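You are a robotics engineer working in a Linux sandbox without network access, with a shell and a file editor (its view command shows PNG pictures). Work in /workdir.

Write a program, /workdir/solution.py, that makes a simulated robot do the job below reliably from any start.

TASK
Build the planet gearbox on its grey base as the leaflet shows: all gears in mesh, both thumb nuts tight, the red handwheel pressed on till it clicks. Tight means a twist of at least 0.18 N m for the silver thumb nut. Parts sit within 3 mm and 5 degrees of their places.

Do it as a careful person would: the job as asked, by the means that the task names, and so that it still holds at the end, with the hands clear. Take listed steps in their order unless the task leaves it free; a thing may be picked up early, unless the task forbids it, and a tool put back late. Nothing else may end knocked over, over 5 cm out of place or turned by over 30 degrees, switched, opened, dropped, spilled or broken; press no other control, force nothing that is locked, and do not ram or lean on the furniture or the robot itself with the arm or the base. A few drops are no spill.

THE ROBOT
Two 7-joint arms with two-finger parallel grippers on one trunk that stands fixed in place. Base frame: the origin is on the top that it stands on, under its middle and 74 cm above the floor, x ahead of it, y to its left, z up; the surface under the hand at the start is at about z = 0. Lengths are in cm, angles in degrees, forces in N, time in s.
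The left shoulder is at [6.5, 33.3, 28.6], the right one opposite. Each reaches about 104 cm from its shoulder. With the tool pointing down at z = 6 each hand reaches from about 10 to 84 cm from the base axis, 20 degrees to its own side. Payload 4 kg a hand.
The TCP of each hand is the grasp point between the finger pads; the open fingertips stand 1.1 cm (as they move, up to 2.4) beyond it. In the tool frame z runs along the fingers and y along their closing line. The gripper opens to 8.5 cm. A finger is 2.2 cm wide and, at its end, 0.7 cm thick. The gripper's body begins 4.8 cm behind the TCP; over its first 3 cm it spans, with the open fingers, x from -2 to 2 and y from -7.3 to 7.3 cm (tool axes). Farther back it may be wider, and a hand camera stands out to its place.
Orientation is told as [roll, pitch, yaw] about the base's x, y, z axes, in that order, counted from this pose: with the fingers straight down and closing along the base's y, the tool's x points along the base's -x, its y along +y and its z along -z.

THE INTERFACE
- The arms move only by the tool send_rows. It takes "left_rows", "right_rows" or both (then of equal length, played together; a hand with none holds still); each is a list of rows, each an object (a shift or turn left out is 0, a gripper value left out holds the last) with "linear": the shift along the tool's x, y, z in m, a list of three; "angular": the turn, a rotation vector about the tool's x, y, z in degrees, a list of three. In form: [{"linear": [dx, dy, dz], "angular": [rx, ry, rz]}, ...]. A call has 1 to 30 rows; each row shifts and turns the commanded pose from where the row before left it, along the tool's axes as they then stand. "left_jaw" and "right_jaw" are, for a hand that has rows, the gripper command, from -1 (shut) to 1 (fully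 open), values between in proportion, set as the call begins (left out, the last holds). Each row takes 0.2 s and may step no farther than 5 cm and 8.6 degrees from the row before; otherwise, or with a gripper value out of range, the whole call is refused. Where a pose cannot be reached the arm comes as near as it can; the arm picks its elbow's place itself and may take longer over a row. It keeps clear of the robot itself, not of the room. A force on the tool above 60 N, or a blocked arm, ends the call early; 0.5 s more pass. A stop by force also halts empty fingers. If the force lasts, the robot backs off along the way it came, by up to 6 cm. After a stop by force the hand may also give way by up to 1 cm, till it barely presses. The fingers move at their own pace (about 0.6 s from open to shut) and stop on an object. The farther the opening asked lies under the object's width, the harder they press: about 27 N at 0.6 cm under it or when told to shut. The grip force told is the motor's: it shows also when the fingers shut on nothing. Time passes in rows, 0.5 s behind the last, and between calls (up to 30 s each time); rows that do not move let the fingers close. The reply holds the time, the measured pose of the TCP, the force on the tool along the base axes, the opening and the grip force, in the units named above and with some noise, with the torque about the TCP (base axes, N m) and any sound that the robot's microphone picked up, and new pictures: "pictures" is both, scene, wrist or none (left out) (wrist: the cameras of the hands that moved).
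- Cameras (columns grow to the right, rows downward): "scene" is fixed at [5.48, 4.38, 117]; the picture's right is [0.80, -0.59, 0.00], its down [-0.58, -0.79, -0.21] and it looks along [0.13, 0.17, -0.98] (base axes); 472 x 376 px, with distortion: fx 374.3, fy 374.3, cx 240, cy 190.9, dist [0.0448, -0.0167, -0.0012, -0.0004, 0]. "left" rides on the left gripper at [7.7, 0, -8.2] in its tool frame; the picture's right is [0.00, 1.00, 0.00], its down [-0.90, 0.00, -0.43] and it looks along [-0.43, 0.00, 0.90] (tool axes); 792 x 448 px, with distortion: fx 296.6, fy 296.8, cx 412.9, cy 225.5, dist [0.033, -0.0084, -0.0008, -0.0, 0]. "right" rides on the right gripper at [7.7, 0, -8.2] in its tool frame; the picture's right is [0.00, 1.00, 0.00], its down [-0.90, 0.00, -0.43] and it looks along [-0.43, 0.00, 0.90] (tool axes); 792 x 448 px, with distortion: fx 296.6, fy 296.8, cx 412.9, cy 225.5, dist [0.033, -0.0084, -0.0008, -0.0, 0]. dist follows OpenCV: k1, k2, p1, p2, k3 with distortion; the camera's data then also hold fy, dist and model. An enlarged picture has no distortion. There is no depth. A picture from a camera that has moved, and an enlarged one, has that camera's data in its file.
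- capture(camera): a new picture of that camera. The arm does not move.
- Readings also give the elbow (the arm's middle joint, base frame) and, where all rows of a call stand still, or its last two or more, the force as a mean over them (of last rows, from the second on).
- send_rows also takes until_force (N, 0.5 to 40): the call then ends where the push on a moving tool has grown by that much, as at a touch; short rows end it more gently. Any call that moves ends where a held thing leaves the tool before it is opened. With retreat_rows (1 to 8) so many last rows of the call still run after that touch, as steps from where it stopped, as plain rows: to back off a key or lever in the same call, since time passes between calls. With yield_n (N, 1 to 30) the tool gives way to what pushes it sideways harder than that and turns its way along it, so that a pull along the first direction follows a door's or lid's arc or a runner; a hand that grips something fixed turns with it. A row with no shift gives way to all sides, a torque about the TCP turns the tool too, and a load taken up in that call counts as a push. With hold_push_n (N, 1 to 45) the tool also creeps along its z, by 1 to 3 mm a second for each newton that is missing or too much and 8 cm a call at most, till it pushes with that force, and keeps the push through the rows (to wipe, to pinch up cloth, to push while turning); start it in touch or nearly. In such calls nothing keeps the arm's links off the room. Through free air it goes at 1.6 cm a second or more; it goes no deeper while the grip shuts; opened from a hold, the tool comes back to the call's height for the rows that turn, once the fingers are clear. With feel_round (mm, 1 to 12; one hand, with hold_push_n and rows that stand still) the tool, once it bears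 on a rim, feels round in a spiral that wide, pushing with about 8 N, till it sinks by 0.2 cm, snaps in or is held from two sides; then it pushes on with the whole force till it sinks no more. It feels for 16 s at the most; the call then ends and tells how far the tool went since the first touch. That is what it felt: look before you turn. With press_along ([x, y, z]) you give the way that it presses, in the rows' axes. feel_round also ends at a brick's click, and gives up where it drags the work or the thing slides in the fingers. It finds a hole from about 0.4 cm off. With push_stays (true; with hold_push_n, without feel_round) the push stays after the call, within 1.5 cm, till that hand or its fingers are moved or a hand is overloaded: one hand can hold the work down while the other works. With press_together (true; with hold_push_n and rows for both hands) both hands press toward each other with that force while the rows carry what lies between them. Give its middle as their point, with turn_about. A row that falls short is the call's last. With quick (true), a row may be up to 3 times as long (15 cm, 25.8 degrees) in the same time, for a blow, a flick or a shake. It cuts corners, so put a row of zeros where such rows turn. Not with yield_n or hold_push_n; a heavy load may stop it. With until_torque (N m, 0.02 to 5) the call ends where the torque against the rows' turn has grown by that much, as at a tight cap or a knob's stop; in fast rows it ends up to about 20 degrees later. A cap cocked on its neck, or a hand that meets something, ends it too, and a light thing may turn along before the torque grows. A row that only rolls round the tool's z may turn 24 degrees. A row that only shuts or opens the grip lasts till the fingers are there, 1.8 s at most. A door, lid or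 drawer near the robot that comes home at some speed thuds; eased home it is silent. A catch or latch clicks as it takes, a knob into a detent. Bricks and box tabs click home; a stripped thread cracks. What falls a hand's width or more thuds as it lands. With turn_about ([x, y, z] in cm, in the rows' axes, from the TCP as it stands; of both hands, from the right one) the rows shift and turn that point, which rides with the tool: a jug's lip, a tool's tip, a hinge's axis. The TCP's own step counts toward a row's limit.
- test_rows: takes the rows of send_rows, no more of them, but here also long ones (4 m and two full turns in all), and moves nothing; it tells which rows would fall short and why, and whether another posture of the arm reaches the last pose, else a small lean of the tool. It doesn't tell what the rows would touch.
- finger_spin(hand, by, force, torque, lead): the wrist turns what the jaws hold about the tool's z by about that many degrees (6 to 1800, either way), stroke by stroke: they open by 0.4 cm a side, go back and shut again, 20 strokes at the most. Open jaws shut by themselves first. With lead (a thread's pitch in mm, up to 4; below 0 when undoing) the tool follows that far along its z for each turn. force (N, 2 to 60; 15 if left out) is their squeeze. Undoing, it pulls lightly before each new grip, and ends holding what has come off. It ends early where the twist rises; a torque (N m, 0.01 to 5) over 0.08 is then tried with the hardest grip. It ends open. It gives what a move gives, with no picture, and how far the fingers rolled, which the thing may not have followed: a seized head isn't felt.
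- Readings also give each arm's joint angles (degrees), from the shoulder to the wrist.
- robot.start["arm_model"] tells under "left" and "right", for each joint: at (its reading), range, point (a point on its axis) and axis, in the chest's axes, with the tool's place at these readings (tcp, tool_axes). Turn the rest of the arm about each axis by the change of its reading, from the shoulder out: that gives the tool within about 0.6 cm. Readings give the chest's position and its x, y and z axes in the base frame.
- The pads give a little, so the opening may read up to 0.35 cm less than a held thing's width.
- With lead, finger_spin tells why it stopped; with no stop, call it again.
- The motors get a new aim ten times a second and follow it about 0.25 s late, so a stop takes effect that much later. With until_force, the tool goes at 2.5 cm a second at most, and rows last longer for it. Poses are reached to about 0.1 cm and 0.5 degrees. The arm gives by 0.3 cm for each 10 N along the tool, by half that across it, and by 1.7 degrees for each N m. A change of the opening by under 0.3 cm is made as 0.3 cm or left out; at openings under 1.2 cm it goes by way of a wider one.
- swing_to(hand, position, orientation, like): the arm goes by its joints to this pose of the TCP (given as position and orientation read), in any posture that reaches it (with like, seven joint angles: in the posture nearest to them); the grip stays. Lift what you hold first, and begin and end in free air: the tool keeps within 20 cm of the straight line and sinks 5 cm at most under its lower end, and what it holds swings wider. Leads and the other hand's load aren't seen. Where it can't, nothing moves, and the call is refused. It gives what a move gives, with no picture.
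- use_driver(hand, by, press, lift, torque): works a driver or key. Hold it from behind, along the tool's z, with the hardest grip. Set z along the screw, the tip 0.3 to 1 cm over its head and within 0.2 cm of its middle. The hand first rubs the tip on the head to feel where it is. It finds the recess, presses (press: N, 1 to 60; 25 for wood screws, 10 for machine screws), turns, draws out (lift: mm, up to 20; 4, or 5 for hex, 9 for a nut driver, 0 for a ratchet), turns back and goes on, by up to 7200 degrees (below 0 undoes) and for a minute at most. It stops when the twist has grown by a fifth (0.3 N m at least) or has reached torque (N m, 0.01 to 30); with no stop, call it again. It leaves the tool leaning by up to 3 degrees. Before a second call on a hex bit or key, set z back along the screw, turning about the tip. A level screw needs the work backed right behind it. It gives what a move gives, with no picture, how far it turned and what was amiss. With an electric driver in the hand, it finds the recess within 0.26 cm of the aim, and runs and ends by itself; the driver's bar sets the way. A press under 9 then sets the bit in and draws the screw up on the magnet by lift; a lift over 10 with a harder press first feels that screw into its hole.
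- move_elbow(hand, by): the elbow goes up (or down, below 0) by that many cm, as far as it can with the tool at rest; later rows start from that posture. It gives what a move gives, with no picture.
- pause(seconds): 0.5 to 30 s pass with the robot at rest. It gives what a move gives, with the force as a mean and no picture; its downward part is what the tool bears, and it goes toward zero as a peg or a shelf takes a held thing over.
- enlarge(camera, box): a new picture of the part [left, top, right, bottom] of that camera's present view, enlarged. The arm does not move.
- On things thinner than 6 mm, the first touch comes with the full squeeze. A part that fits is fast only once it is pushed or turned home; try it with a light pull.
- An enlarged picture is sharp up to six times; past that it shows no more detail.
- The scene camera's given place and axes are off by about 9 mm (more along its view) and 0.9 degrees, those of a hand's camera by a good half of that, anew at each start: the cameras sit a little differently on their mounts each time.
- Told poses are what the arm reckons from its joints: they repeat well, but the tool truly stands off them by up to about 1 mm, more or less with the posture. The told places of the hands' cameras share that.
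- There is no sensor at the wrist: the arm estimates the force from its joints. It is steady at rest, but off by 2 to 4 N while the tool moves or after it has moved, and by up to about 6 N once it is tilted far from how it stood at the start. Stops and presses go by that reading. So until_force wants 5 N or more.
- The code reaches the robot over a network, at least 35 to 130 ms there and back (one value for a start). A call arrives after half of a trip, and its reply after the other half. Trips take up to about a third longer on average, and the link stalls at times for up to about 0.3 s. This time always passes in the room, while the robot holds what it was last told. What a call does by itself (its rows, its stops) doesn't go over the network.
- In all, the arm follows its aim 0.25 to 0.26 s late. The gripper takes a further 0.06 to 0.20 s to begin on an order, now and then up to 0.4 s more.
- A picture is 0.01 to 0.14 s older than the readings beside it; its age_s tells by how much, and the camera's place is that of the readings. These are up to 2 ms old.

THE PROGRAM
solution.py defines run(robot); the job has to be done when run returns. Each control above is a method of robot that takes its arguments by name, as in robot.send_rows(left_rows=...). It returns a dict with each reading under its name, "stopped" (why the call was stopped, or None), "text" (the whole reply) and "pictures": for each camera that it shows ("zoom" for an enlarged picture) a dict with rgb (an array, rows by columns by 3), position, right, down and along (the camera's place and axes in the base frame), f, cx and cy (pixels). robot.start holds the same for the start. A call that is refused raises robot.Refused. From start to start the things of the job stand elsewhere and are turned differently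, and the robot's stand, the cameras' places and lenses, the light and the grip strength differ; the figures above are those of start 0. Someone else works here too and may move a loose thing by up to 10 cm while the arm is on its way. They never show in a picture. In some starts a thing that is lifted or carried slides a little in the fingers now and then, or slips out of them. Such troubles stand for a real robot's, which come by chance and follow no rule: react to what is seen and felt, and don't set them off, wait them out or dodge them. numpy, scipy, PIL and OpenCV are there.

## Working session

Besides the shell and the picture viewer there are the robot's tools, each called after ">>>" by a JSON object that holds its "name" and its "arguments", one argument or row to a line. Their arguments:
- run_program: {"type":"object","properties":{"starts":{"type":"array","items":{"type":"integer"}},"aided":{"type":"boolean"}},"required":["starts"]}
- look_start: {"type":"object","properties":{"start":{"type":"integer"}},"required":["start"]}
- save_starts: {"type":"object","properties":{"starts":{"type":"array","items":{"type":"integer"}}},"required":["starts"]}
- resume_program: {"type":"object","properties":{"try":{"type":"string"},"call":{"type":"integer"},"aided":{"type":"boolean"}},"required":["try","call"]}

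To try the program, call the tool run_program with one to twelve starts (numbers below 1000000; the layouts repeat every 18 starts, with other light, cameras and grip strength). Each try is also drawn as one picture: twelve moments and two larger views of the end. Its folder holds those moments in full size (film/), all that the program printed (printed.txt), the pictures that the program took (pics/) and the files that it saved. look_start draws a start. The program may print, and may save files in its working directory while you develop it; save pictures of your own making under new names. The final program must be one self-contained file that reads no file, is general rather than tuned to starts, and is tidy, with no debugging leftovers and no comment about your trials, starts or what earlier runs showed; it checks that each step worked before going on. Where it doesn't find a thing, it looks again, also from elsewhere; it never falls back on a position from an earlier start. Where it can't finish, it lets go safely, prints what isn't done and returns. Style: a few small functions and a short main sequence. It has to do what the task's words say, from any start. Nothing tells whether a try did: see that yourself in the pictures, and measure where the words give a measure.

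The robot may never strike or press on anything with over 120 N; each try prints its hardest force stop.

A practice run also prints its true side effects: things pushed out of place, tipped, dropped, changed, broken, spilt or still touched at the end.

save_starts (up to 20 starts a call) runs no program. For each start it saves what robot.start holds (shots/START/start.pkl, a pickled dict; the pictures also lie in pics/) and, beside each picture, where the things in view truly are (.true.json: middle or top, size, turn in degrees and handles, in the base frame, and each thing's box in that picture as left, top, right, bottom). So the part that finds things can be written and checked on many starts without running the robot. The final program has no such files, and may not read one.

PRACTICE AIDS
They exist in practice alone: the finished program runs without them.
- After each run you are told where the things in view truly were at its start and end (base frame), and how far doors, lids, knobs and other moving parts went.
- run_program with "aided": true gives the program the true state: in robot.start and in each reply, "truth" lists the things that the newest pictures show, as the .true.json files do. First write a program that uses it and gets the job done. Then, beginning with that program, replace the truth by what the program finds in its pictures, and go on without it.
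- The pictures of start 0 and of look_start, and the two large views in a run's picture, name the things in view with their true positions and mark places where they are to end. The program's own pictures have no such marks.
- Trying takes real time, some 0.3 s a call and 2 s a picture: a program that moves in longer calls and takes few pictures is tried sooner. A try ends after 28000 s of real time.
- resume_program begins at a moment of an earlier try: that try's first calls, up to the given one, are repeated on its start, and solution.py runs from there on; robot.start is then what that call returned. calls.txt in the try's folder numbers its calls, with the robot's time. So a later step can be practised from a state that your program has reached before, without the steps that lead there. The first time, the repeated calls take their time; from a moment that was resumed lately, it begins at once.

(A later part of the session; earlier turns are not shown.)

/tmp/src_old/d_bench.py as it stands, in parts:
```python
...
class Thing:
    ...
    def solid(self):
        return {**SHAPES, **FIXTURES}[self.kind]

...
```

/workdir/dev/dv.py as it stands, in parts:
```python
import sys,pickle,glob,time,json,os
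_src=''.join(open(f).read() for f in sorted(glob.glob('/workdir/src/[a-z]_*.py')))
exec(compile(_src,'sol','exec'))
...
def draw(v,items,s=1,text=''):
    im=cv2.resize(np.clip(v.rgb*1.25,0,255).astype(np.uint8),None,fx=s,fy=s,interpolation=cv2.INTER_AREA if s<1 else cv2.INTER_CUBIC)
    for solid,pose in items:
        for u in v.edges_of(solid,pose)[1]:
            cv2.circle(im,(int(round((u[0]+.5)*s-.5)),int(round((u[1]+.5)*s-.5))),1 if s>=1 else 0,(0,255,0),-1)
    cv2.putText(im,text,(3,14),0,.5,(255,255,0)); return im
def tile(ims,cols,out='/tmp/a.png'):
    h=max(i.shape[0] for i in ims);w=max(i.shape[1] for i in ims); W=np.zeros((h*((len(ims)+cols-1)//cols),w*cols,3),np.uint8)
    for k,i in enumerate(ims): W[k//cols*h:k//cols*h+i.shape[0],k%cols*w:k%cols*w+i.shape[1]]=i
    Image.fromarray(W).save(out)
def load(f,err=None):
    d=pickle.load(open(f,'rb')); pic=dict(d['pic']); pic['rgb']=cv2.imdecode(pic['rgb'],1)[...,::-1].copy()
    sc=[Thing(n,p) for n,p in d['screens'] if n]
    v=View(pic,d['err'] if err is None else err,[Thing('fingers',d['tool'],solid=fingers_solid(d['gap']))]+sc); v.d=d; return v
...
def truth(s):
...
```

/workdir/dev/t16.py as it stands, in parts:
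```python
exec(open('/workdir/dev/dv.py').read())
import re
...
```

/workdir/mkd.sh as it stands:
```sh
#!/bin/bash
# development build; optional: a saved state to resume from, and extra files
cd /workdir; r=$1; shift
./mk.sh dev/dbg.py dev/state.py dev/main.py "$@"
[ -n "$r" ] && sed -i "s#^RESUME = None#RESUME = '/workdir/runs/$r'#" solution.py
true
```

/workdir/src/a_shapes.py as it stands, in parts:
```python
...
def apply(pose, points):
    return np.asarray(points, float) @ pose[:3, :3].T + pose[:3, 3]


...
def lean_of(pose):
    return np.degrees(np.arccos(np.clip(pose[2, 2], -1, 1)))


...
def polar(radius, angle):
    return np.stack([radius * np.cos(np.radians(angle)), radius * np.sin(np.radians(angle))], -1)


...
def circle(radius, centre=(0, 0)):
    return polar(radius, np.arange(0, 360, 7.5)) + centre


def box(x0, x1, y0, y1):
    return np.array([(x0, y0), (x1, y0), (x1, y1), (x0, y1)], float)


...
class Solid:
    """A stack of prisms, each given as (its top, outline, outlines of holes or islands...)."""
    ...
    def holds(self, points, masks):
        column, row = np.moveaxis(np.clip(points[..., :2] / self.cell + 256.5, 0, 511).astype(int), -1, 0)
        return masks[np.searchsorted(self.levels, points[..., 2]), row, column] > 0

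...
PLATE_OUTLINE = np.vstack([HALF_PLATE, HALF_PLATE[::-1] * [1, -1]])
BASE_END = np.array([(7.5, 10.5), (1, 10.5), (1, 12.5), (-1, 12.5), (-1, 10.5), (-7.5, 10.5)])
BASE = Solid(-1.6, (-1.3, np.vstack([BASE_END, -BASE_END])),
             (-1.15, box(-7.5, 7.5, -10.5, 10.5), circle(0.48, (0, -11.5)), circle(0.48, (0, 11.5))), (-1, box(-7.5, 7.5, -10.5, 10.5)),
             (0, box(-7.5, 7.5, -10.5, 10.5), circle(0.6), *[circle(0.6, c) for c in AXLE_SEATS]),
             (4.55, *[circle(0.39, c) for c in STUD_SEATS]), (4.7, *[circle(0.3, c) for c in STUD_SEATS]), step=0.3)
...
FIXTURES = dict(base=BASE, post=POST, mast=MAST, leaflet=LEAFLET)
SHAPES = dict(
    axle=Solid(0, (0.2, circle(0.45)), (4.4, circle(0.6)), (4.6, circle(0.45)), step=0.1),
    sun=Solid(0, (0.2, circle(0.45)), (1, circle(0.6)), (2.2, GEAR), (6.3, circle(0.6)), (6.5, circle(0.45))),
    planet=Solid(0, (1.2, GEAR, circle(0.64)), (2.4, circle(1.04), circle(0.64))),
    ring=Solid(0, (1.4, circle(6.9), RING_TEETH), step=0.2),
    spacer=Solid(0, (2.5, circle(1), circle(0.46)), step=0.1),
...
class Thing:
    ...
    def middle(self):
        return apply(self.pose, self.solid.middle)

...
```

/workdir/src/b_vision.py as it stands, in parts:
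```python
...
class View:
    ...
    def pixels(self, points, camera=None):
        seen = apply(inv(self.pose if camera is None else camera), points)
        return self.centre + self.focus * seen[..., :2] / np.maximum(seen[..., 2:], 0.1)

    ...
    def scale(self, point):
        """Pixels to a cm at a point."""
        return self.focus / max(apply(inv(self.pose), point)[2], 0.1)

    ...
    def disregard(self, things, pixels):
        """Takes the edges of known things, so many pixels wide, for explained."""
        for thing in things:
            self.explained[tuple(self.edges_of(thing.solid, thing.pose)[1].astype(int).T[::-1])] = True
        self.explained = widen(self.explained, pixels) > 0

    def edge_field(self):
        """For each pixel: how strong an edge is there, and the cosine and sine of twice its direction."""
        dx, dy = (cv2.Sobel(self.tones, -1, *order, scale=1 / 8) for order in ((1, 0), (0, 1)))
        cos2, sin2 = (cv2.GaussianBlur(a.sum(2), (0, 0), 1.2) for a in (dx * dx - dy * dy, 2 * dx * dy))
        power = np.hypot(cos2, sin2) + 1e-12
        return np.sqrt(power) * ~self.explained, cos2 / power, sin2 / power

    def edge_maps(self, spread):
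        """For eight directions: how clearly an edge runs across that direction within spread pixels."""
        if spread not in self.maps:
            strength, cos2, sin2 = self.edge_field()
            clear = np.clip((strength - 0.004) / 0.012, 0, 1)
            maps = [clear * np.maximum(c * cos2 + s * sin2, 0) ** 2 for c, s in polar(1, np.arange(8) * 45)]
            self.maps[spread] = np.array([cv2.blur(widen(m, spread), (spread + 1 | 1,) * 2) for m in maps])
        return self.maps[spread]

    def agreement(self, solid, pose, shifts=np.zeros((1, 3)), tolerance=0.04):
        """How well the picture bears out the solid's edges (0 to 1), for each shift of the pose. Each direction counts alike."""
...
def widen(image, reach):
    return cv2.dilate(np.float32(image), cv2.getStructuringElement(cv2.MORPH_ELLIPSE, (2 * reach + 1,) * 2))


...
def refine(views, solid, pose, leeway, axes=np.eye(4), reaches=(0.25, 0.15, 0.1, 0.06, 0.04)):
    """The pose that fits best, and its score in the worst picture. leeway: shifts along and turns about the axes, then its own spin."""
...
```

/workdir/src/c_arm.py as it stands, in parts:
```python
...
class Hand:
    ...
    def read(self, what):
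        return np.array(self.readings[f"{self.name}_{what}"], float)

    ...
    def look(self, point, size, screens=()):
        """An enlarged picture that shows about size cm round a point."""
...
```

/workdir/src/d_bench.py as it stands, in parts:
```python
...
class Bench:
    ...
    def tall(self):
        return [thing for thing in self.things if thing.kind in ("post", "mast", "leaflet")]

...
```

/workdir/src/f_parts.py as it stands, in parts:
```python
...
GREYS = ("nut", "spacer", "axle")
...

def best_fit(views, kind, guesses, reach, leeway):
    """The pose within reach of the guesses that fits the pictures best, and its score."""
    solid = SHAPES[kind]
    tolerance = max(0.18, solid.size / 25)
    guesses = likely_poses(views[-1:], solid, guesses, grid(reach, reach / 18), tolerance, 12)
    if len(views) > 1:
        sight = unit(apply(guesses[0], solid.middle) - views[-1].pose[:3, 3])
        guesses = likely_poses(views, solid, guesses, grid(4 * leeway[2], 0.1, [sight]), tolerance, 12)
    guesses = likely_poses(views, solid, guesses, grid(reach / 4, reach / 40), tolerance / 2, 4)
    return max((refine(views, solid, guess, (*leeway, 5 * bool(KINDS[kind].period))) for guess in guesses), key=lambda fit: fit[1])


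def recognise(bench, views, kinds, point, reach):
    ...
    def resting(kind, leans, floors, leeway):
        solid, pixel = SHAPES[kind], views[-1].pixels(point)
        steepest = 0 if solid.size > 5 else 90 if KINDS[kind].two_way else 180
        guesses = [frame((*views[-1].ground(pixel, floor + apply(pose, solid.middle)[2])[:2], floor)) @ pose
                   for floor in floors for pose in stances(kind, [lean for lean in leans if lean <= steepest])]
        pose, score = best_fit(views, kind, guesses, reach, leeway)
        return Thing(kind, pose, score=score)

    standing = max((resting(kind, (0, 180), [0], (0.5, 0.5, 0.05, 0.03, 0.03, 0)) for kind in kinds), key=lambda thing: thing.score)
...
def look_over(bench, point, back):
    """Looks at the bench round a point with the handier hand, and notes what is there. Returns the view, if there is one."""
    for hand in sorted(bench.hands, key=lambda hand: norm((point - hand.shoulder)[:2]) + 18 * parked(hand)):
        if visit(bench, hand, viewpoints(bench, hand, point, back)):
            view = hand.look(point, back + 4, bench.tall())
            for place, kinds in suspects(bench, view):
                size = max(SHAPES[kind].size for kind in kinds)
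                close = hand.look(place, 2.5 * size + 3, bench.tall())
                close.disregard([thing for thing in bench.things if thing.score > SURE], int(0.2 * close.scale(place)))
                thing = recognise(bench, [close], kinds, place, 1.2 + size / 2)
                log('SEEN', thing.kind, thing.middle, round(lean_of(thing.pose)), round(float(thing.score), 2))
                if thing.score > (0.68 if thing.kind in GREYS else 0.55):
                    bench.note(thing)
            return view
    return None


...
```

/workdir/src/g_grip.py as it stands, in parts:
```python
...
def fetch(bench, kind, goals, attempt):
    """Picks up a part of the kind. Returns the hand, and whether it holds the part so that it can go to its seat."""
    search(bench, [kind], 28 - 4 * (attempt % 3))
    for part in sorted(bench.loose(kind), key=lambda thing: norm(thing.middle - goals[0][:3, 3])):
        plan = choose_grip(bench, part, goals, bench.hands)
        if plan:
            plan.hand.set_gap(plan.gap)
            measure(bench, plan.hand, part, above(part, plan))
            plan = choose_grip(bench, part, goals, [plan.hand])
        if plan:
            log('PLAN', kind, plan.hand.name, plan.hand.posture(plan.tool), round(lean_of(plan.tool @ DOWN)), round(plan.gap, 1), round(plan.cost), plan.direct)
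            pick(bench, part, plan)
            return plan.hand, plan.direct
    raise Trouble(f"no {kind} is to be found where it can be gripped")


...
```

```bash
cd /workdir && cat > /tmp/t4.py <<'E'
import sys; sys.path.insert(0,'/workdir/dev')
from dv import *
rows=[]
for g in ('/tmp/g1.pkl','/tmp/g2.pkl'):
    if not os.path.exists(g): continue
    for f,kind,pose,score,ok,known in pickle.load(open(g,'rb')):
        if score<0.5 and not ok: continue
        v=load(f); known=[Thing(*k) for k in known]; th=Thing(kind,pose)
        sc=v.scale(th.middle)
        v.disregard(known,int(.2*sc))
        m=np.zeros(v.rgb.shape[:2],np.uint8); cv2.fillConvexPoly(m,cv2.convexHull(np.int32(v.pixels(th.skin))),1)
        away=cv2.distanceTransform(1-m,cv2.DIST_L2,3)/sc
        band=(away>0.15)&(away<0.7)
        clear=v.edge_maps(int(np.ceil(.04*sc/2)*2)).max(0)
        clutter=clear[band].mean()
        ins=np.median(v.tones[m>0],0); out=np.median(v.tones[band],0)
        inter=max(k.solid.holds(apply(inv(k.pose),th.skin),k.solid.core).mean() for k in known)
        rows.append((ok,kind,round(float(score),2),f[14:-4],round(lean_of(pose)),round(float(clutter),2),ins,ins-out,round(inter,2)))
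for r in sorted(rows,key=lambda r:r[:3]): print(*r)
E
sleep 100; python3 /tmp/t4.py | cut -c1-110
```

```text
False axle 0.5 019_start14/v058 0 0.8 [ 4.18  0.03 -0.13] [-0.03  0.   -0.  ] 0.0
False axle 0.51 019_start2/v037 0 0.42 [ 4.81  0.   -0.07] [-0.02  0.   -0.  ] 0.0
False axle 0.52 020_start1/v030 20 0.58 [ 4.41  0.15 -0.14] [-0.2  0.  -0. ] 0.03
False axle 0.53 019_start0/v023 0 0.56 [ 4.52  0.03 -0.08] [ 0.08 -0.   -0.  ] 0.23
False axle 0.53 019_start14/v059 17 0.54 [ 4.12 -0.32  0.29] [-0.87 -0.3   0.34] 0.0
False axle 0.54 019_start3/v021 20 0.24 [ 4.4  -0.02  0.01] [-0.23  0.   -0.01] 0.12
False axle 0.54 019_start5/v021 0 0.51 [ 4.63  0.02 -0.04] [ 0.04  0.   -0.01] 0.45
False axle 0.55 019_start0/v068 71 0.47 [ 4.93  0.04 -0.11] [ 0.05 -0.   -0.  ] 0.0
False axle 0.55 019_start2/v047 75 0.6 [ 3.81  0.01 -0.06] [-1.18  0.02  0.01] 0.0
False axle 0.55 019_start5/v024 0 0.58 [ 4.22  0.65 -0.38] [-0.29  0.46 -0.21] 0.01
False axle 0.56 019_start2/v071 0 0.57 [ 4.48  0.73 -0.5 ] [-0.17  0.4  -0.31] 0.08
False axle 0.58 020_start1/v037 0 0.52 [ 4.33  0.8  -0.46] [-0.4   0.16 -0.12] 0.06
False axle 0.6 020_start1/v035 0 0.51 [ 4.33  0.8  -0.46] [-0.38  0.16 -0.13] 0.1
False axle 0.6 019_start8/v029 0 0.53 [ 4.45  0.84 -0.59] [-0.24  0.07 -0.13] 0.06
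False axle 0.62 019_start0/v024 0 0.72 [ 4.81  0.06 -0.13] [-0.    0.02 -0.02] 0.0
False axle 0.62 019_start14/v035 0 0.54 [ 4.53 -0.1   0.04] [-0.03 -0.   -0.  ] 0.3
False axle 0.62 019_start3/v020 0 0.24 [ 4.95  0.37 -0.3 ] [ 0.02 -0.    0.  ] 0.0
False axle 0.62 019_start5/v037 53 0.55 [ 4.35  0.08 -0.14] [-0.07  0.   -0.  ] 0.28
False axle 0.62 019_start8/v043 59 0.5 [ 4.43  0.05 -0.11] [-0.17 -0.01  0.01] 0.0
False axle 0.64 019_start5/v023 20 0.46 [ 4.27  0.77 -0.58] [-0.24  0.39 -0.34] 0.06
False axle 0.65 019_start2/v056 40 0.69 [ 4.22 -0.01 -0.06] [-0.66  0.01 -0.  ] 0.34
False axle 0.65 019_start2/v061 20 0.53 [ 4.39  0.73 -0.55] [-0.29  0.36 -0.35] 0.11
False axle 0.65 019_start5/v026 52 0.57 [ 4.35  0.08 -0.14] [-0.04  0.   -0.  ] 0.28
False axle 0.66 019_start2/v023 19 0.33 [ 4.13 -0.06  0.03] [-0.29  0.   -0.  ] 0.37
False axle 0.66 019_start5/v031 0 0.81 [ 4.62  0.04 -0.11] [-0.16 -0.05  0.03] 0.09
False axle 0.67 019_start5/v043 36 0.59 [ 4.43  0.08 -0.14] [-0.54  0.01 -0.02] 0.14
False axle 0.68 020_start1/v019 21 0.7 [ 3.96  0.16 -0.16] [-0.45  0.01 -0.01] 0.19
False axle 0.68 019_start2/v028 0 0.96 [ 4.31 -0.07  0.11] [-0.  0.  0.] 0.0
False axle 0.68 019_start3/v029 0 0.93 [ 4.73 -0.04  0.1 ] [ 0.04 -0.    0.  ] 0.0
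False axle 0.68 019_start5/v020 0 0.71 [ 4.5   0.06 -0.09] [-0.   -0.01  0.01] 0.19
False axle 0.68 019_start5/v054 0 0.68 [ 4.79  0.1  -0.12] [-0.12  0.   -0.01] 0.41
False axle 0.7 019_start2/v043 21 0.7 [ 4.66 -0.03 -0.04] [-0.38 -0.01  0.01] 0.3
False axle 0.72 019_start5/v071 20 0.89 [ 4.09  0.12 -0.17] [-0.07  0.01 -0.01] 0.24
False axle 0.73 019_start8/v024 0 0.78 [ 4.28  0.05 -0.03] [-0.03 -0.   -0.  ] 0.3
False axle 0.74 019_start0/v041 22 0.61 [ 4.45  0.03 -0.09] [-0.3  -0.01  0.01] 0.34
False axle 0.74 019_start0/v055 21 0.7 [ 4.4  -0.05  0.07] [-0.01 -0.03  0.05] 0.0
False axle 0.74 019_start5/v025 20 0.54 [ 4.17  0.01 -0.03] [-0.31  0.   -0.01] 0.05
False axle 0.74 019_start5/v065 19 0.85 [ 4.11  0.12 -0.16] [-0.07  0.   -0.  ] 0.48
False axle 0.76 019_start8/v023 17 0.63 [ 4.2   0.05 -0.04] [-0.28 -0.   -0.01] 0.39
False axle 0.77 019_start14/v023 0 0.78 [ 4.26 -0.09  0.03] [-0.08 -0.   -0.01] 0.36
False axle 0.77 019_start5/v051 39 0.77 [ 4.27  0.11 -0.15] [-0.26  0.01 -0.01] 0.0
False axle 0.79 019_start0/v029 92 0.78 [ 4.32 -0.05  0.07] [-0. -0.  0.] 0.0
False axle 0.79 019_start14/v024 0 0.81 [ 4.1  -0.03 -0.04] [-0.17  0.   -0.01] 0.34
False axle 0.79 019_start2/v055 19 0.89 [ 4.3  -0.07 -0.02] [-0.26 -0.05  0.03] 0.43
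False axle 0.81 020_start1/v034 0 0.87 [ 4.33  0.08 -0.08] [ 0.24 -0.01 -0.02] 0.47
False axle 0.81 019_start14/v028 0 0.95 [ 4.09 -0.11  0.11] [0.01 0.   0.  ] 0.0
False axle 0.81 019_start14/v033 0 0.94 [ 4.79  0.03 -0.13] [ 0.05  0.   -0.07] 0.28
False axle 0.81 019_start8/v030 58 0.86 [4.37 0.03 0.05] [ 0.03 -0.03  0.05] 0.29
False axle 0.82 019_start8/v057 0 0.97 [ 3.95  0.16 -0.18] [ 0.  0. -0.] 0.0
False axle 0.87 019_start5/v036 0 0.28 [ 4.62  0.1  -0.17] [-0.32  0.   -0.02] 0.0
False axle 0.89 019_start8/v033 20 0.96 [4.31 0.03 0.05] [ 0.02 -0.01  0.01] 0.69
False axle 0.93 019_start3/v038 24 0.97 [ 4.8   0.03 -0.06] [-0.03 -0.02  0.02] 0.41
False nut 0.51 019_start14/v040 0 0.11 [ 4.63  0.2  -0.56] [-0.37  0.27 -0.51] 0.32
False nut 0.52 020_start1/v044 22 0.44 [ 4.34  0.14 -0.14] [-0.18  0.   -0.  ] 0.38
False nut 0.52 019_start8/v051 0 0.59 [ 4.32  0.14 -0.15] [-0.28 -0.   -0.  ] 0.0
False nut 0.53 019_start2/v040 105 0.64 [ 3.81 -0.   -0.06] [-0.44  0.01  0.01] 0.0
False nut 0.57 019_start2/v057 0 0.23 [ 4.68  0.01 -0.29] [-0.3   0.02 -0.23] 0.18
False nut 0.58 019_start0/v073 113 0.32 [ 3.8   0.04 -0.1 ] [-0.34 -0.01  0.01] 0.0
False nut 0.61 019_start3/v047 76 0.58 [ 4.35  0.05 -0.04] [-0.91 -0.04  0.03] 0.64
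False nut 0.61 019_start5/v061 107 0.71 [ 4.28 -0.5   0.39] [-0.33 -0.4   0.23] 0.0
False nut 0.78 019_start5/v035 0 0.66 [ 4.19  1.14 -0.15] [-0.71  1.04 -0.01] 0.0
False spacer 0.52 019_start14/v064 74 0.45 [ 4.45  0.   -0.09] [-0.45  0.04 -0.02] 0.21
False spacer 0.53 019_start2/v054 71 0.57 [ 4.64 -0.02 -0.06] [ 0.06 -0.    0.  ] 0.74
False spacer 0.54 019_start14/v053 86 0.21 [ 4.9  -0.06 -0.05] [ 0.08 -0.    0.  ] 0.64
False spacer 0.55 019_start3/v081 77 0.22 [ 5.39  0.01 -0.05] [0.31 0.03 0.05] 0.36
False spacer 0.55 019_start8/v042 90 0.18 [ 5.2  -0.04 -0.06] [ 0.27 -0.    0.05] 0.3
False spacer 0.56 019_start2/v075 76 0.67 [ 3.82 -0.02 -0.05] [-0.33 -0.01  0.01] 0.0
False spacer 0.57 019_start2/v069 76 0.72 [ 3.71 -0.03 -0.04] [-0.45 -0.01  0.01] 0.0
False spacer 0.58 019_start2/v021 75 0.23 [ 4.42 -0.05  0.03] [-0.35 -0.07  0.1 ] 0.02
False spacer 0.58 019_start5/v034 76 0.25 [ 4.83  0.09 -0.14] [ 0.04  0.   -0.  ] 0.0
False spacer 0.59 020_start1/v049 75 0.31 [ 4.96 -0.02 -0.13] [-0.04 -0.12 -0.  ] 0.0
False spacer 0.59 019_start5/v066 68 0.72 [ 3.9   0.09 -0.11] [-0.22 -0.01  0.01] 0.0
False spacer 0.6 019_start14/v039 73 0.6 [ 4.85 -0.06 -0.05] [-0.    0.    0.01] 0.11
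False spacer 0.62 019_start2/v038 55 0.57 [ 4.28 -0.01 -0.07] [-0.09  0.    0.  ] 0.0
False spacer 0.63 019_start3/v023 87 0.77 [ 4.46  0.82 -0.62] [-0.36  0.71 -0.5 ] 0.0
False spacer 0.65 019_start0/v044 96 0.29 [ 4.37 -0.04  0.  ] [-0.44 -0.08  0.11] 0.08
False spacer 0.65 019_start3/v056 95 0.34 [ 4.65 -0.03  0.02] [-0.49 -0.08  0.11] 0.1
False spacer 0.66 020_start1/v025 84 0.47 [ 4.42  0.06 -0.02] [-0.45 -0.07  0.1 ] 0.11
False spacer 0.66 019_start14/v042 77 0.35 [ 4.5  -0.15  0.06] [-0.45 -0.07  0.11] 0.06
False spacer 0.69 020_start1/v050 86 0.35 [ 4.69  0.02 -0.02] [-0.31 -0.07  0.1 ] 0.0
False spacer 0.7 019_start5/v056 67 0.75 [ 3.94  0.1  -0.12] [-0.05 -0.01  0.01] 0.0
False spacer 0.72 019_start14/v034 86 0.6 [ 4.4  -0.09  0.04] [-0.32 -0.06  0.09] 0.0
False spacer 0.75 019_start0/v058 87 0.51 [ 4.99  0.04 -0.1 ] [ 0.27 -0.    0.01] 0.24
False spacer 0.76 019_start2/v026 0 0.74 [ 4.07 -0.65  0.48] [-0.3  -0.52  0.32] 0.0
False spacer 0.77 019_start3/v025 0 0.72 [ 4.35 -0.68  0.47] [-0.25 -0.62  0.38] 0.0
False spacer 0.81 020_start1/v048 95 0.44 [ 4.67  0.02 -0.02] [-0.3  -0.07  0.1 ] 0.0
False spacer 0.85 020_start1/v023 0 0.81 [ 4.15 -0.42  0.38] [-0.43 -0.34  0.2 ] 0.0
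False spacer 0.97 019_start5/v028 0 0.31 [ 4.18  0.06 -0.1 ] [-0.91 -0.03  0.05] 0.0
True axle 0.79 019_start5/v027 0 0.26 [ 4.58  0.05 -0.1 ] [-0.31 -0.03  0.04] 0.0
True axle 0.83 019_start3/v024 0 0.3 [ 4.88  0.08 -0.12] [-0.21  0.02 -0.03] 0.0
True axle 0.83 019_start8/v021 55 0.6 [ 4.58  0.14 -0.14] [ 0.02 -0.02  0.01] 0.0
True axle 0.83 019_start8/v022 55 0.56 [ 4.64  0.14 -0.14] [ 0.02 -0.02  0.01] 0.0
True axle 0.87 019_start8/v034 55 0.58 [ 4.67  0.14 -0.14] [ 0.02 -0.02  0.01] 0.0
True axle 0.88 019_start14/v022 0 0.61 [ 5.43 -0.04  0.01] [ 0.82 -0.01  0.06] 0.0
True axle 0.89 019_start2/v036 0 0.41 [ 4.59 -0.   -0.09] [-0.25  0.01 -0.02] 0.0
True axle 0.9 019_start0/v021 0 0.21 [ 4.52  0.08 -0.15] [-0.31  0.03 -0.03] 0.0
True axle 0.91 019_start2/v025 0 0.22 [ 4.62  0.03 -0.1 ] [-0.24  0.   -0.01] 0.0
True axle 0.91 019_start2/v045 0 0.61 [ 4.48 -0.01 -0.08] [-0.14  0.   -0.01] 0.0
True axle 0.92 019_start14/v043 0 0.22 [ 4.68 -0.04 -0.1 ] [-0.36  0.02 -0.03] 0.0
True axle 0.92 019_start8/v046 0 0.22 [ 4.55  0.06 -0.14] [-0.31  0.01 -0.02] 0.0
True axle 0.94 019_start3/v022 0 0.21 [ 4.9   0.08 -0.12] [-0.25  0.02 -0.03] 0.0
True axle 0.95 020_start1/v036 0 0.42 [ 4.68  0.15 -0.15] [-0.25  0.   -0.02] 0.0
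True axle 0.95 019_start0/v032 0 0.16 [ 4.73  0.06 -0.15] [-0.33  0.01 -0.02] 0.0
True axle 0.96 019_start3/v019 0 0.26 [ 5.48 -0.02 -0.01] [ 0.54 -0.07  0.08] 0.0
True axle 0.96 019_start5/v041 0 0.36 [ 4.71  0.09 -0.16] [-0.28  0.01 -0.02] 0.0
True axle 0.97 020_start1/v052 0 0.33 [ 4.72  0.11 -0.14] [-0.19  0.   -0.01] 0.0
True axle 0.97 019_start0/v059 0 0.23 [ 4.69  0.06 -0.14] [-0.31  0.01 -0.02] 0.0
True axle 0.97 019_start14/v027 0 0.58 [ 5.27 -0.03 -0.01] [ 0.46 -0.02  0.07] 0.0
True axle 0.99 019_start8/v020 0 0.39 [ 4.8   0.14 -0.16] [-0.29  0.01 -0.02] 0.0
True nut 0.91 020_start1/v043 0 0.32 [ 5.2   0.09 -0.06] [ 0.21 -0.05  0.08] 0.0
True nut 0.92 020_start1/v042 0 0.32 [ 5.29  0.09 -0.06] [ 0.23 -0.05  0.08] 0.0
True nut 0.92 019_start2/v046 0 0.49 [ 5.18 -0.07 -0.  ] [ 0.3  -0.05  0.07] 0.0
True nut 0.92 019_start5/v022 0 0.39 [ 5.14  0.04 -0.06] [ 0.3  -0.05  0.08] 0.0
True nut 0.92 019_start5/v042 0 0.4 [ 5.09  0.04 -0.08] [ 0.12 -0.05  0.07] 0.0
True nut 0.92 019_start5/v048 0 0.44 [ 5.41  0.04 -0.06] [ 0.41 -0.05  0.08] 0.0
True nut 0.93 019_start3/v065 0 0.32 [ 5.34  0.05 -0.03] [ 0.19 -0.04  0.07] 0.0
True nut 0.93 019_start3/v076 0 0.44 [ 5.14  0.05 -0.03] [ 0.04 -0.04  0.07] 0.0
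True nut 0.93 019_start8/v031 0 0.41 [ 5.11  0.09 -0.07] [ 0.21 -0.06  0.08] 0.0
True nut 0.94 019_start14/v044 0 0.36 [ 5.19 -0.11  0.01] [ 0.14 -0.04  0.07] 0.0
True nut 0.94 019_start2/v024 0 0.28 [ 5.   -0.02 -0.02] [ 0.1  -0.04  0.07] 0.0
True nut 0.94 019_start2/v058 0 0.48 [ 5.06 -0.06 -0.  ] [ 0.18 -0.05  0.07] 0.0
True nut 0.94 019_start3/v033 0 0.31 [ 5.13  0.02 -0.03] [-0.11 -0.04  0.07] 0.0
True nut 0.94 019_start3/v034 0 0.32 [ 5.16  0.02 -0.03] [-0.01 -0.04  0.06] 0.0
True nut 0.94 019_start3/v070 0 0.31 [ 5.37  0.04 -0.02] [ 0.25 -0.05  0.07] 0.0
True nut 0.94 019_start3/v071 0 0.31 [ 5.46  0.04 -0.02] [ 0.29 -0.05  0.07] 0.0
True nut 0.94 019_start8/v032 0 0.37 [ 5.39  0.08 -0.06] [ 0.37 -0.05  0.08] 0.0
True nut 0.94 019_start8/v048 0 0.47 [ 4.89  0.01 -0.05] [ 0.1  -0.05  0.08] 0.0
True nut 0.95 019_start0/v031 0 0.29 [ 5.25 -0.   -0.04] [ 0.27 -0.05  0.08] 0.0
True nut 0.95 019_start0/v033 0 0.32 [ 5.13  0.   -0.04] [ 0.11 -0.04  0.07] 0.0
True nut 0.95 019_start2/v029 0 0.32 [ 5.02 -0.02 -0.  ] [ 0.09 -0.05  0.08] 0.0
True nut 0.95 019_start5/v046 0 0.42 [ 5.08  0.04 -0.08] [ 0.12 -0.05  0.07] 0.0
True nut 0.95 019_start5/v063 0 0.43 [ 5.05  0.05 -0.08] [ 0.11 -0.04  0.07] 0.0
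True nut 0.95 019_start8/v047 0 0.51 [ 5.    0.   -0.05] [ 0.18 -0.05  0.07] 0.0
True nut 0.99 019_start14/v021 0 0.62 [ 5.3  -0.07  0.01] [ 0.43 -0.05  0.08] 0.0
True spacer 0.95 020_start1/v038 0 0.31 [ 4.01  0.12 -0.09] [-0.99 -0.03  0.04] 0.0
True spacer 0.96 019_start14/v029 0 0.43 [ 4.34 -0.05  0.  ] [-0.51 -0.03  0.08] 0.0
True spacer 0.96 019_start3/v031 0 0.18 [ 4.35  0.04 -0.06] [-0.87 -0.01  0.03] 0.0
True spacer 0.96 019_start8/v026 0 0.38 [ 3.85  0.11 -0.09] [-0.99 -0.04  0.06] 0.0
True spacer 0.97 019_start0/v034 0 0.22 [ 4.04  0.03 -0.07] [-0.91 -0.02  0.05] 0.0
True spacer 0.97 019_start5/v040 0 0.33 [ 4.19  0.06 -0.07] [-0.75 -0.04  0.07] 0.0
True spacer 0.98 019_start14/v049 0 0.22 [ 4.03 -0.07 -0.03] [-0.79 -0.    0.04] 0.0
True spacer 0.98 019_start8/v025 0 0.41 [ 4.01  0.11 -0.08] [-0.8  -0.04  0.07] 0.0
True spacer 0.99 019_start0/v020 0 0.29 [ 4.42  0.01 -0.04] [-0.52 -0.03  0.08] 0.0
True spacer 0.99 019_start2/v020 0 0.29 [ 4.42 -0.01 -0.  ] [-0.54 -0.03  0.08] 0.0
True spacer 0.99 019_start2/v022 0 0.25 [ 4.05  0.   -0.03] [-0.79 -0.02  0.05] 0.0
True spacer 0.99 019_start3/v018 0 0.26 [ 4.39  0.04 -0.05] [-0.77 -0.02  0.04] 0.0
```

```bash
cd /workdir && cat > /tmp/t4.py <<'E'
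import sys; sys.path.insert(0,'/workdir/dev')
from dv import *
rows=[]
for g in ('/tmp/g1.pkl','/tmp/g2.pkl'):
    for f,kind,pose,score,ok,known in pickle.load(open(g,'rb')):
        if score<0.5 and not ok: continue
        if 'start5/v036' in f or 'start5/v028' in f: ok=True
        v=load(f); known=[Thing(*k) for k in known]; th=Thing(kind,pose)
        sc=v.scale(th.middle); med=np.median(v.edge_field()[0])
        v.disregard(known,int(.2*sc))
        m=np.zeros(v.rgb.shape[:2],np.uint8); cv2.fillConvexPoly(m,cv2.convexHull(np.int32(v.pixels(th.skin))),1)
        away=cv2.distanceTransform(1-m,cv2.DIST_L2,3)/sc
        band=(away>0.15)&(away<0.7)
        spread=int(np.ceil(.04*sc/2)*2); res=[]
        strength, cos2, sin2 = v.edge_field()
        for a,b in ((0,0),(1.5,0),(2,0),(2.5,0),(2,2)):
            clear = np.clip((strength - max(0.004,a*med)) / max(0.012,b*med), 0, 1)
            maps = [clear * np.maximum(c * cos2 + s * sin2, 0) ** 2 for c, s in polar(1, np.arange(8) * 45)]
            v.maps[spread] = np.array([cv2.blur(widen(mm, spread), (spread + 1 | 1,) * 2) for mm in maps])
            res.append((v.agreement(th.solid,pose)[0], v.maps[spread][:,band].mean(), v.maps[spread].max(0)[band].mean()))
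        ins=np.median(v.tones[m>0],0)
        inter=max(k.solid.holds(apply(inv(k.pose),th.skin),k.solid.core).mean() for k in known)
        rows.append((ok,kind,f[14:-4],med,np.array(res),norm(ins[1:]),inter,lean_of(pose)))
pickle.dump(rows,open('/tmp/rows.pkl','wb'))
E
python3 /tmp/t4.py; cat > /tmp/t5.py <<'E'
import pickle,numpy as np
np.set_printoptions(precision=2,suppress=True,linewidth=200)
R=pickle.load(open('/tmp/rows.pkl','rb'))
print('median strength',np.percentile([r[3] for r in R],[0,10,50,90,100])*1000)
R=[r for r in R if r[0] or (r[5]<.45 and r[6]<.15)]
for k in range(5):
    for name,fn in (('raw',lambda x:x[0]),('norm',lambda x:(x[0]-x[1])/(1-x[1])),('minus',lambda x:x[0]-x[1])):
        T=np.sort([fn(r[4][k]) for r in R if r[0]]);F=np.sort([fn(r[4][k]) for r in R if not r[0]])[::-1]
        print(k,name,T[:6],F[:6])
E
python3 /tmp/t5.py
```

```text
median strength [1.69 2.27 4.26 6.46 8.54]
0 raw [0.79 0.83 0.83 0.83 0.85 0.87] [0.85 0.82 0.81 0.79 0.77 0.74]
0 norm [0.73 0.75 0.77 0.79 0.81 0.81] [0.82 0.68 0.67 0.64 0.61 0.61]
0 minus [0.48 0.51 0.52 0.54 0.55 0.65] [0.69 0.6  0.54 0.53 0.53 0.48]
1 raw [0.77 0.79 0.8  0.83 0.83 0.84] [0.84 0.78 0.7  0.67 0.65 0.64]
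1 norm [0.76 0.77 0.77 0.81 0.81 0.82] [0.81 0.68 0.67 0.62 0.6  0.6 ]
1 minus [0.67 0.68 0.69 0.71 0.73 0.74] [0.71 0.61 0.55 0.55 0.53 0.51]
2 raw [0.77 0.77 0.78 0.8  0.8  0.82] [0.82 0.76 0.69 0.65 0.64 0.62]
2 norm [0.75 0.76 0.76 0.79 0.79 0.8 ] [0.8  0.67 0.67 0.61 0.6  0.59]
2 minus [0.7  0.7  0.71 0.73 0.74 0.75] [0.72 0.63 0.56 0.55 0.54 0.53]
3 raw [0.75 0.76 0.76 0.77 0.77 0.81] [0.79 0.73 0.68 0.65 0.62 0.61]
3 norm [0.74 0.75 0.75 0.76 0.76 0.79] [0.78 0.67 0.65 0.61 0.59 0.58]
3 minus [0.7  0.7  0.72 0.73 0.73 0.74] [0.71 0.63 0.56 0.56 0.55 0.53]
4 raw [0.77 0.77 0.78 0.8  0.8  0.82] [0.82 0.76 0.69 0.65 0.64 0.62]
4 norm [0.75 0.76 0.76 0.79 0.79 0.8 ] [0.8  0.67 0.67 0.61 0.6  0.59]
4 minus [0.7  0.7  0.71 0.73 0.74 0.75] [0.72 0.63 0.56 0.55 0.54 0.53]
```

```bash
cd /workdir && cat > /tmp/t6.py <<'E'
import sys; sys.path.insert(0,'/workdir/dev')
from dv import *
R=pickle.load(open('/tmp/rows.pkl','rb'))
G={g[0][14:-4]:g for x in '12' for g in pickle.load(open(f'/tmp/g{x}.pkl','rb'))}
F=sorted([r for r in R if not r[0] and r[5]<.45 and r[6]<.15],key=lambda r:-r[4][1][0])[:6]+sorted([r for r in R if r[0]],key=lambda r:r[4][1][0])[:6]
ims=[]
for r in F:
    f,kind,pose,score,ok,known=G[r[2]]; v=load(f)
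    v.disregard([Thing(*k) for k in known],int(.2*v.scale(pose[:3,3])))
    v.rgb[v.explained]=v.rgb[v.explained]//2+np.uint8((100,0,0))
    ims.append(draw(v,[(SHAPES[kind],pose)],.5,f'{r[2][4:]} {kind} {r[4][1][0]:.2f} {r[4][1][1]:.2f} {r[6]:.2f}'))
tile(ims,3)
E
python3 /tmp/t6.py
```

```text
(no output)
```

View /tmp/a.png

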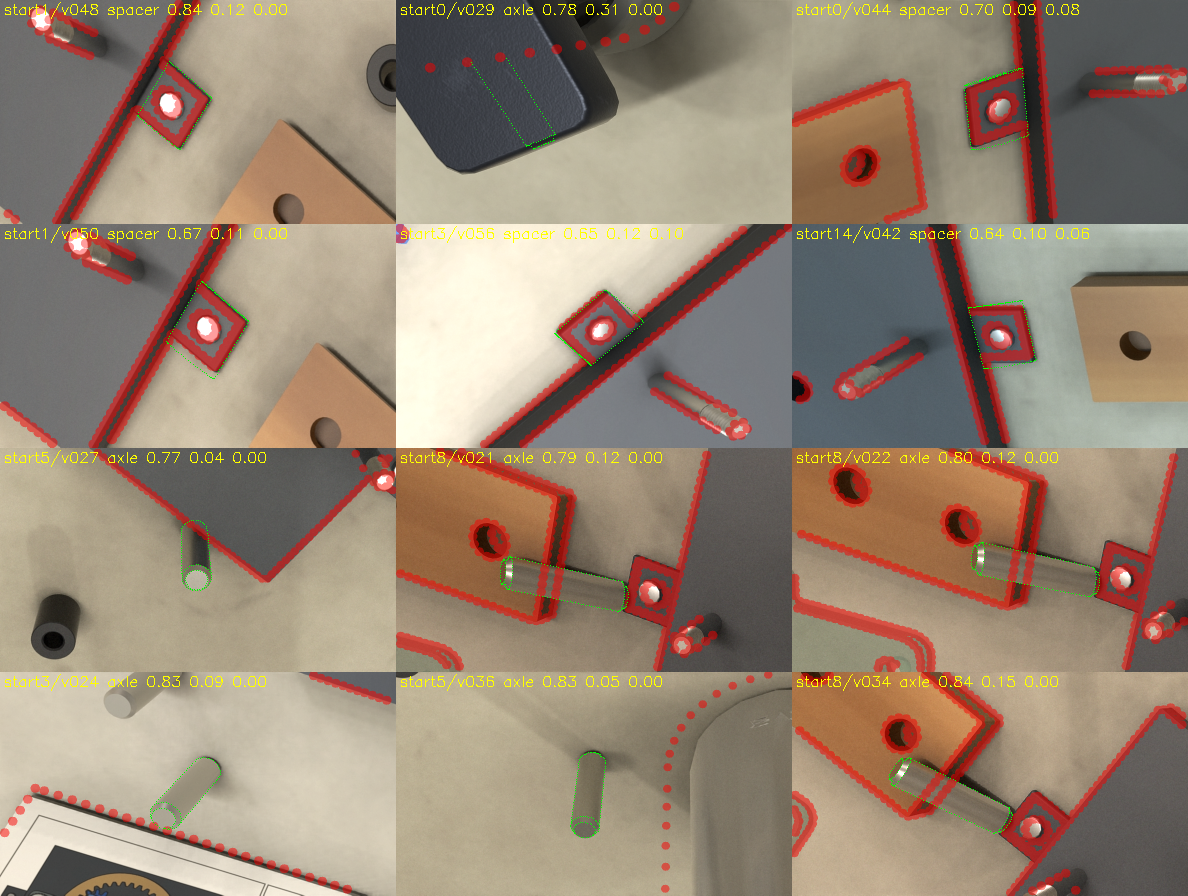

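```bash
cd /workdir && cat > /tmp/t7.py <<'E'
import sys; sys.path.insert(0,'/workdir/dev')
from dv import *
for s in range(18):
    print(s,[(t.kind,t.c.tolist(),t.tilt) for t in truth(s) if t.kind in SHAPES and (t.tilt>2 or abs(t.c[2]-SHAPES[t.kind].middle[2])>.2)], len(truth(s)))
print([(t.kind,t.c) for t in truth(5) if t.kind=='axle'])
G={g[0][14:-4]:g for x in '12' for g in pickle.load(open(f'/tmp/g{x}.pkl','rb'))}
print(G['019_start5/v027'][2][:3,3], load('/workdir/runs/019_start5/v027.pkl').pose[:3,3], load('/workdir/runs/019_start5/v027.pkl').d['base'][:3,3])
ims=[]
for r,n in (('020_start1',48),('020_start1',25),('019_start3',56),('019_start14',42)):
    v=load(f'/workdir/runs/{r}/v{n:03d}.pkl'); b,sc=refine([v],BASE,v.d['base'],(.2,.2,0,0,0,0,0))
    b=v.d['base']
    c=min((apply(b,(0,y,-1.3)) for y in (11.5,-11.5)),key=lambda p:norm(p-v.d['point'])); u=v.pixels(c).astype(int)
    im=draw(v,[(Solid(-1.6,(-1.3,np.vstack([BASE_END,-BASE_END])),(0,box(-7.5,7.5,-10.5,10.5)),step=.1),b)],2)
    ims.append(im[max(0,2*u[1]-220):2*u[1]+220,max(0,2*u[0]-260):2*u[0]+260])
tile(ims,2)
E
python3 /tmp/t7.py | cut -c1-250
```

```text
0 [('sun', [48.6, 14.8, 1.8], 100)] 16
1 [] 16
2 [] 16
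3 [] 16
4 [] 15
5 [('sun', [35.0, -25.9, 2.9], 35)] 14
6 [] 16
7 [('axle', [28.0, -4.3, 0.6], 90)] 16
8 [('axle', [29.9, -7.1, 1.7], 55)] 16
9 [] 11
10 [] 16
11 [] 15
12 [('sun', [39.2, -27.6, 2.9], 35)] 16
13 [] 16
14 [('sun', [43.0, -32.8, 1.9], 97)] 16
15 [] 16
16 [] 16
17 [] 15
[('axle', array([ 21.1, -19.3,   2.3])), ('axle', array([ 25. , -64.8,   2.3]))]
[ 21.25 -19.48  -0.02] [34.12 -7.42 36.08] [ 29.43 -12.61   1.59]
```

View /tmp/a.png

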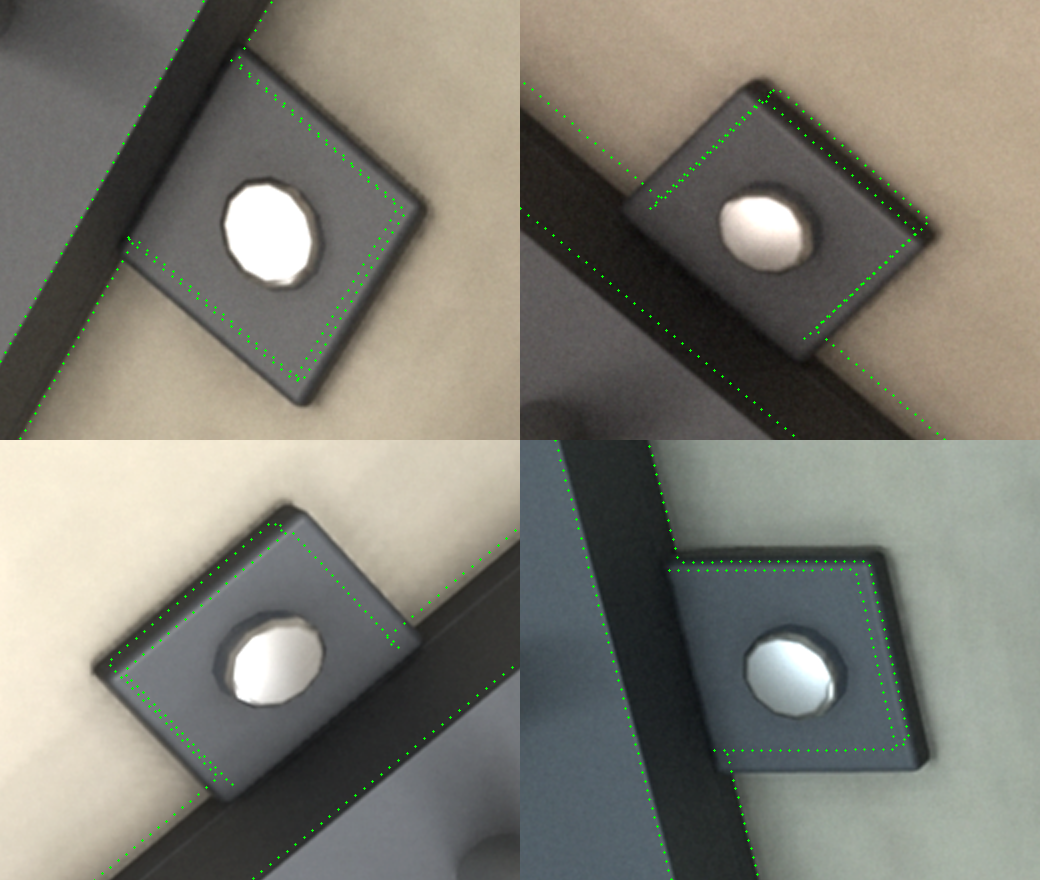

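```bash
cd /workdir && python3 - <<'E'
def sub(p,*pairs):
    p='/workdir/src/'+p; s=open(p).read()
    for a,b in pairs:
        assert s.count(a)==1,(a,s.count(a))
        s=s.replace(a,b)
    open(p,'w').write(s)
sub('a_shapes.py',("(1, 10.5), (1, 12.5), (-1, 12.5), (-1, 10.5)","(1.2, 10.5), (1.2, 12.7), (-1.2, 12.7), (-1.2, 10.5)"),
 ("""BASE = Solid(-1.6, (-1.3, np.vstack([BASE_END, -BASE_END])),
             (-1.15, box(-7.5, 7.5, -10.5, 10.5), circle(0.48, (0, -11.5)), circle(0.48, (0, 11.5))), (-1, box(-7.5, 7.5, -10.5, 10.5)),
""","""BASE = Solid(-1.6, (-1.2, np.vstack([BASE_END, -BASE_END])),
             (-1, box(-7.5, 7.5, -10.5, 10.5), circle(0.5, (0, -11.5)), circle(0.5, (0, 11.5))),
"""))
sub('b_vision.py',("clear = np.clip((strength - 0.004) / 0.012, 0, 1)","clear = np.clip((strength - max(0.004, 1.6 * np.median(strength))) / 0.012, 0, 1)"))
sub('f_parts.py',
("""def best_fit(views, kind, guesses, reach, leeway):
    \"\"\"The pose within reach of the guesses that fits the pictures best, and its score.\"\"\"
""","""def plausible(bench, view, part):
    \"\"\"Whether a part could be there: it is not inside a fixture, and if its kind is grey, so is the picture of it.\"\"\"
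    column, row = np.clip(view.pixels(part.skin), 0, view.limit).astype(int).T
    if part.kind in GREYS and norm(np.median(view.tones[row, column, 1:], axis=0)) > 0.42:
        return False
    return all(thing.solid.holds(apply(inv(thing.pose), part.skin), thing.solid.core).mean() < 0.12
               for thing in bench.things if thing.kind in FIXTURES)


def best_fit(views, kind, guesses, reach, leeway):
    \"\"\"The pose within reach of the guesses that fits the pictures best, and its score.\"\"\"
"""),
("        return Thing(kind, pose, score=score)\n","        return Thing(kind, pose, score=score * plausible(bench, views[-1], Thing(kind, pose)))\n"),
("close = hand.look(place, 2.5 * size + 3, bench.tall())","close = hand.look(place, 2.5 * size + 3, [thing for thing in bench.things if thing.kind in FIXTURES])"),
)
sub('g_grip.py',("""            return plan.hand, plan.direct
""","""            return plan.hand, plan.direct
        part.score = 0
"""))
E
cat > /tmp/sub.py <<'E'
def sub(p,*pairs):
    p='/workdir/src/'+p; s=open(p).read()
    for a,b in pairs:
        assert s.count(a)==1,(a,s.count(a))
        s=s.replace(a,b)
    open(p,'w').write(s)
E
./mkd.sh
```

```text
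1455 solution.py
```

>>> {"name": "run_program", "arguments": {
  "starts": [1,3]
}}

```text
start 1: the program ran to its end; ended at 780 s after 470 calls; force stops 0; side effects: pg ring is still touched; picture: runs/021_start1/film.png
truly, at the start (base frame, cm): steel axle middle [37.9, -28.8, 2.3], turned 49.0 degrees; blue planet gear middle [24.1, 52.1, 1.2], turned -130.0 degrees; steel axle middle [42.3, -17.3, 2.3], turned -113.0 degrees; blue planet gear middle [21.0, 26.8, 1.2], turned -150.0 degrees; steel axle middle [45.8, 10.2, 2.3], turned -43.0 degrees; blue planet gear middle [32.6, 51.2, 1.2], turned 13.0 degrees; orange sun gear middle [46.7, 1.7, 3.3], turned -12.0 degrees; plywood ring gear middle [37.7, 36.9, 0.7], turned 161.0 degrees; clear bridge plate middle [55.3, -13.0, 0.5], turned -148.0 degrees; black spacer middle [22.3, -20.7, 1.3], turned 170.0 degrees; black spacer middle [40.7, -5.6, 1.3], turned -117.0 degrees; brass collar bush middle [19.5, 3.9, 0.9], turned -29.0 degrees; silver thumb nut middle [16.7, -13.7, 0.9], turned -127.0 degrees; silver thumb nut middle [14.5, -7.3, 0.9], turned 103.0 degrees; red handwheel middle [47.9, -26.2, 1.2], turned -21.0 degrees; gearbox leaflet middle [61.6, 20.8, 13.3], turned -92.0 degrees
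truly, at the end (base frame, cm): steel axle middle [32.5, 9.4, 2.7], turned 101.0 degrees; blue planet gear middle [32.5, 9.4, 2.8], turned 76.0 degrees; steel axle middle [32.5, 15.6, 2.7], turned -68.0 degrees; blue planet gear middle [37.9, 12.5, 2.8], turned 135.0 degrees; steel axle middle [37.9, 12.5, 2.7], turned -42.0 degrees; blue planet gear middle [32.5, 15.6, 2.8], turned -75.0 degrees; orange sun gear middle [34.3, 12.5, 3.9], turned -30.0 degrees; plywood ring gear middle [37.7, 37.5, 46.9], turned 158.0 degrees; clear bridge plate middle [55.3, -13.0, 0.5], turned -148.0 degrees; black spacer middle [22.3, -20.7, 1.3], turned 170.0 degrees; black spacer middle [40.7, -5.6, 1.3], turned -117.0 degrees; brass collar bush middle [19.5, 3.9, 0.9], turned -29.0 degrees; silver thumb nut middle [16.7, -13.7, 0.9], turned -127.0 degrees; silver thumb nut middle [14.5, -7.3, 0.9], turned 103.0 degrees; red handwheel middle [47.9, -26.2, 1.2], turned -21.0 degrees
Stopped: a ring could not be fitted. Not done: ring gear, spacer, spacer, bridge plate, collar bush, thumb nut, tightening it, thumb nut, tightening it, handwheel.

start 3: the program ran to its end; ended at 1927 s after 941 calls; force stops 0; side effects: none; picture: runs/021_start3/film.png
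truly, at the start (base frame, cm): steel axle middle [44.0, -2.3, 2.3], turned 130.0 degrees; blue planet gear middle [30.9, 35.5, 1.2], turned -135.0 degrees; steel axle middle [26.0, 12.4, 2.3], turned 17.0 degrees; blue planet gear middle [44.9, 43.7, 1.2], turned 151.0 degrees; steel axle middle [48.3, 0.0, 2.3], turned -39.0 degrees; blue planet gear middle [35.5, 59.0, 1.2], turned 128.0 degrees; orange sun gear middle [51.1, -14.1, 3.3], turned -108.0 degrees; plywood ring gear middle [15.1, 54.9, 0.7], turned 13.0 degrees; clear bridge plate middle [52.1, -25.0, 0.5], turned 104.0 degrees; black spacer middle [19.0, -3.2, 1.3], turned 155.0 degrees; black spacer middle [20.0, 25.5, 1.3], turned 95.0 degrees; brass collar bush middle [16.6, -9.3, 0.9], turned 132.0 degrees; silver thumb nut middle [24.3, -21.6, 0.9], turned -5.0 degrees; silver thumb nut middle [22.3, -27.0, 0.9], turned -180.0 degrees; red handwheel middle [16.0, -20.4, 1.2], turned -11.0 degrees; gearbox leaflet middle [61.9, 13.7, 13.3], turned -91.0 degrees
truly, at the end (base frame, cm): steel axle middle [32.5, 15.6, 2.7], turned 161.0 degrees; blue planet gear middle [37.9, 12.5, 2.8], turned 142.0 degrees; steel axle middle [37.9, 12.5, 2.7], turned 0.0 degrees; blue planet gear middle [32.5, 15.6, 2.8], turned -99.0 degrees; steel axle middle [32.5, 9.4, 2.7], turned -126.0 degrees; blue planet gear middle [32.5, 9.4, 2.8], turned -7.0 degrees; orange sun gear middle [34.3, 12.5, 3.9], turned -69.0 degrees; plywood ring gear middle [34.4, 12.5, 2.3], turned -48.0 degrees; clear bridge plate middle [35.3, 12.4, 4.5], turned -90.0 degrees; black spacer middle [34.3, 21.3, 2.8], turned 110.0 degrees; brass collar bush middle [34.3, 12.5, 5.0], turned -168.0 degrees; silver thumb nut middle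 [34.3, 3.7, 5.8], turned -5.0 degrees; silver thumb nut middle [34.3, 21.3, 5.8], turned -161.0 degrees; red handwheel middle [34.3, 12.5, 7.3], turned 19.0 degrees
The gearbox is built.
```

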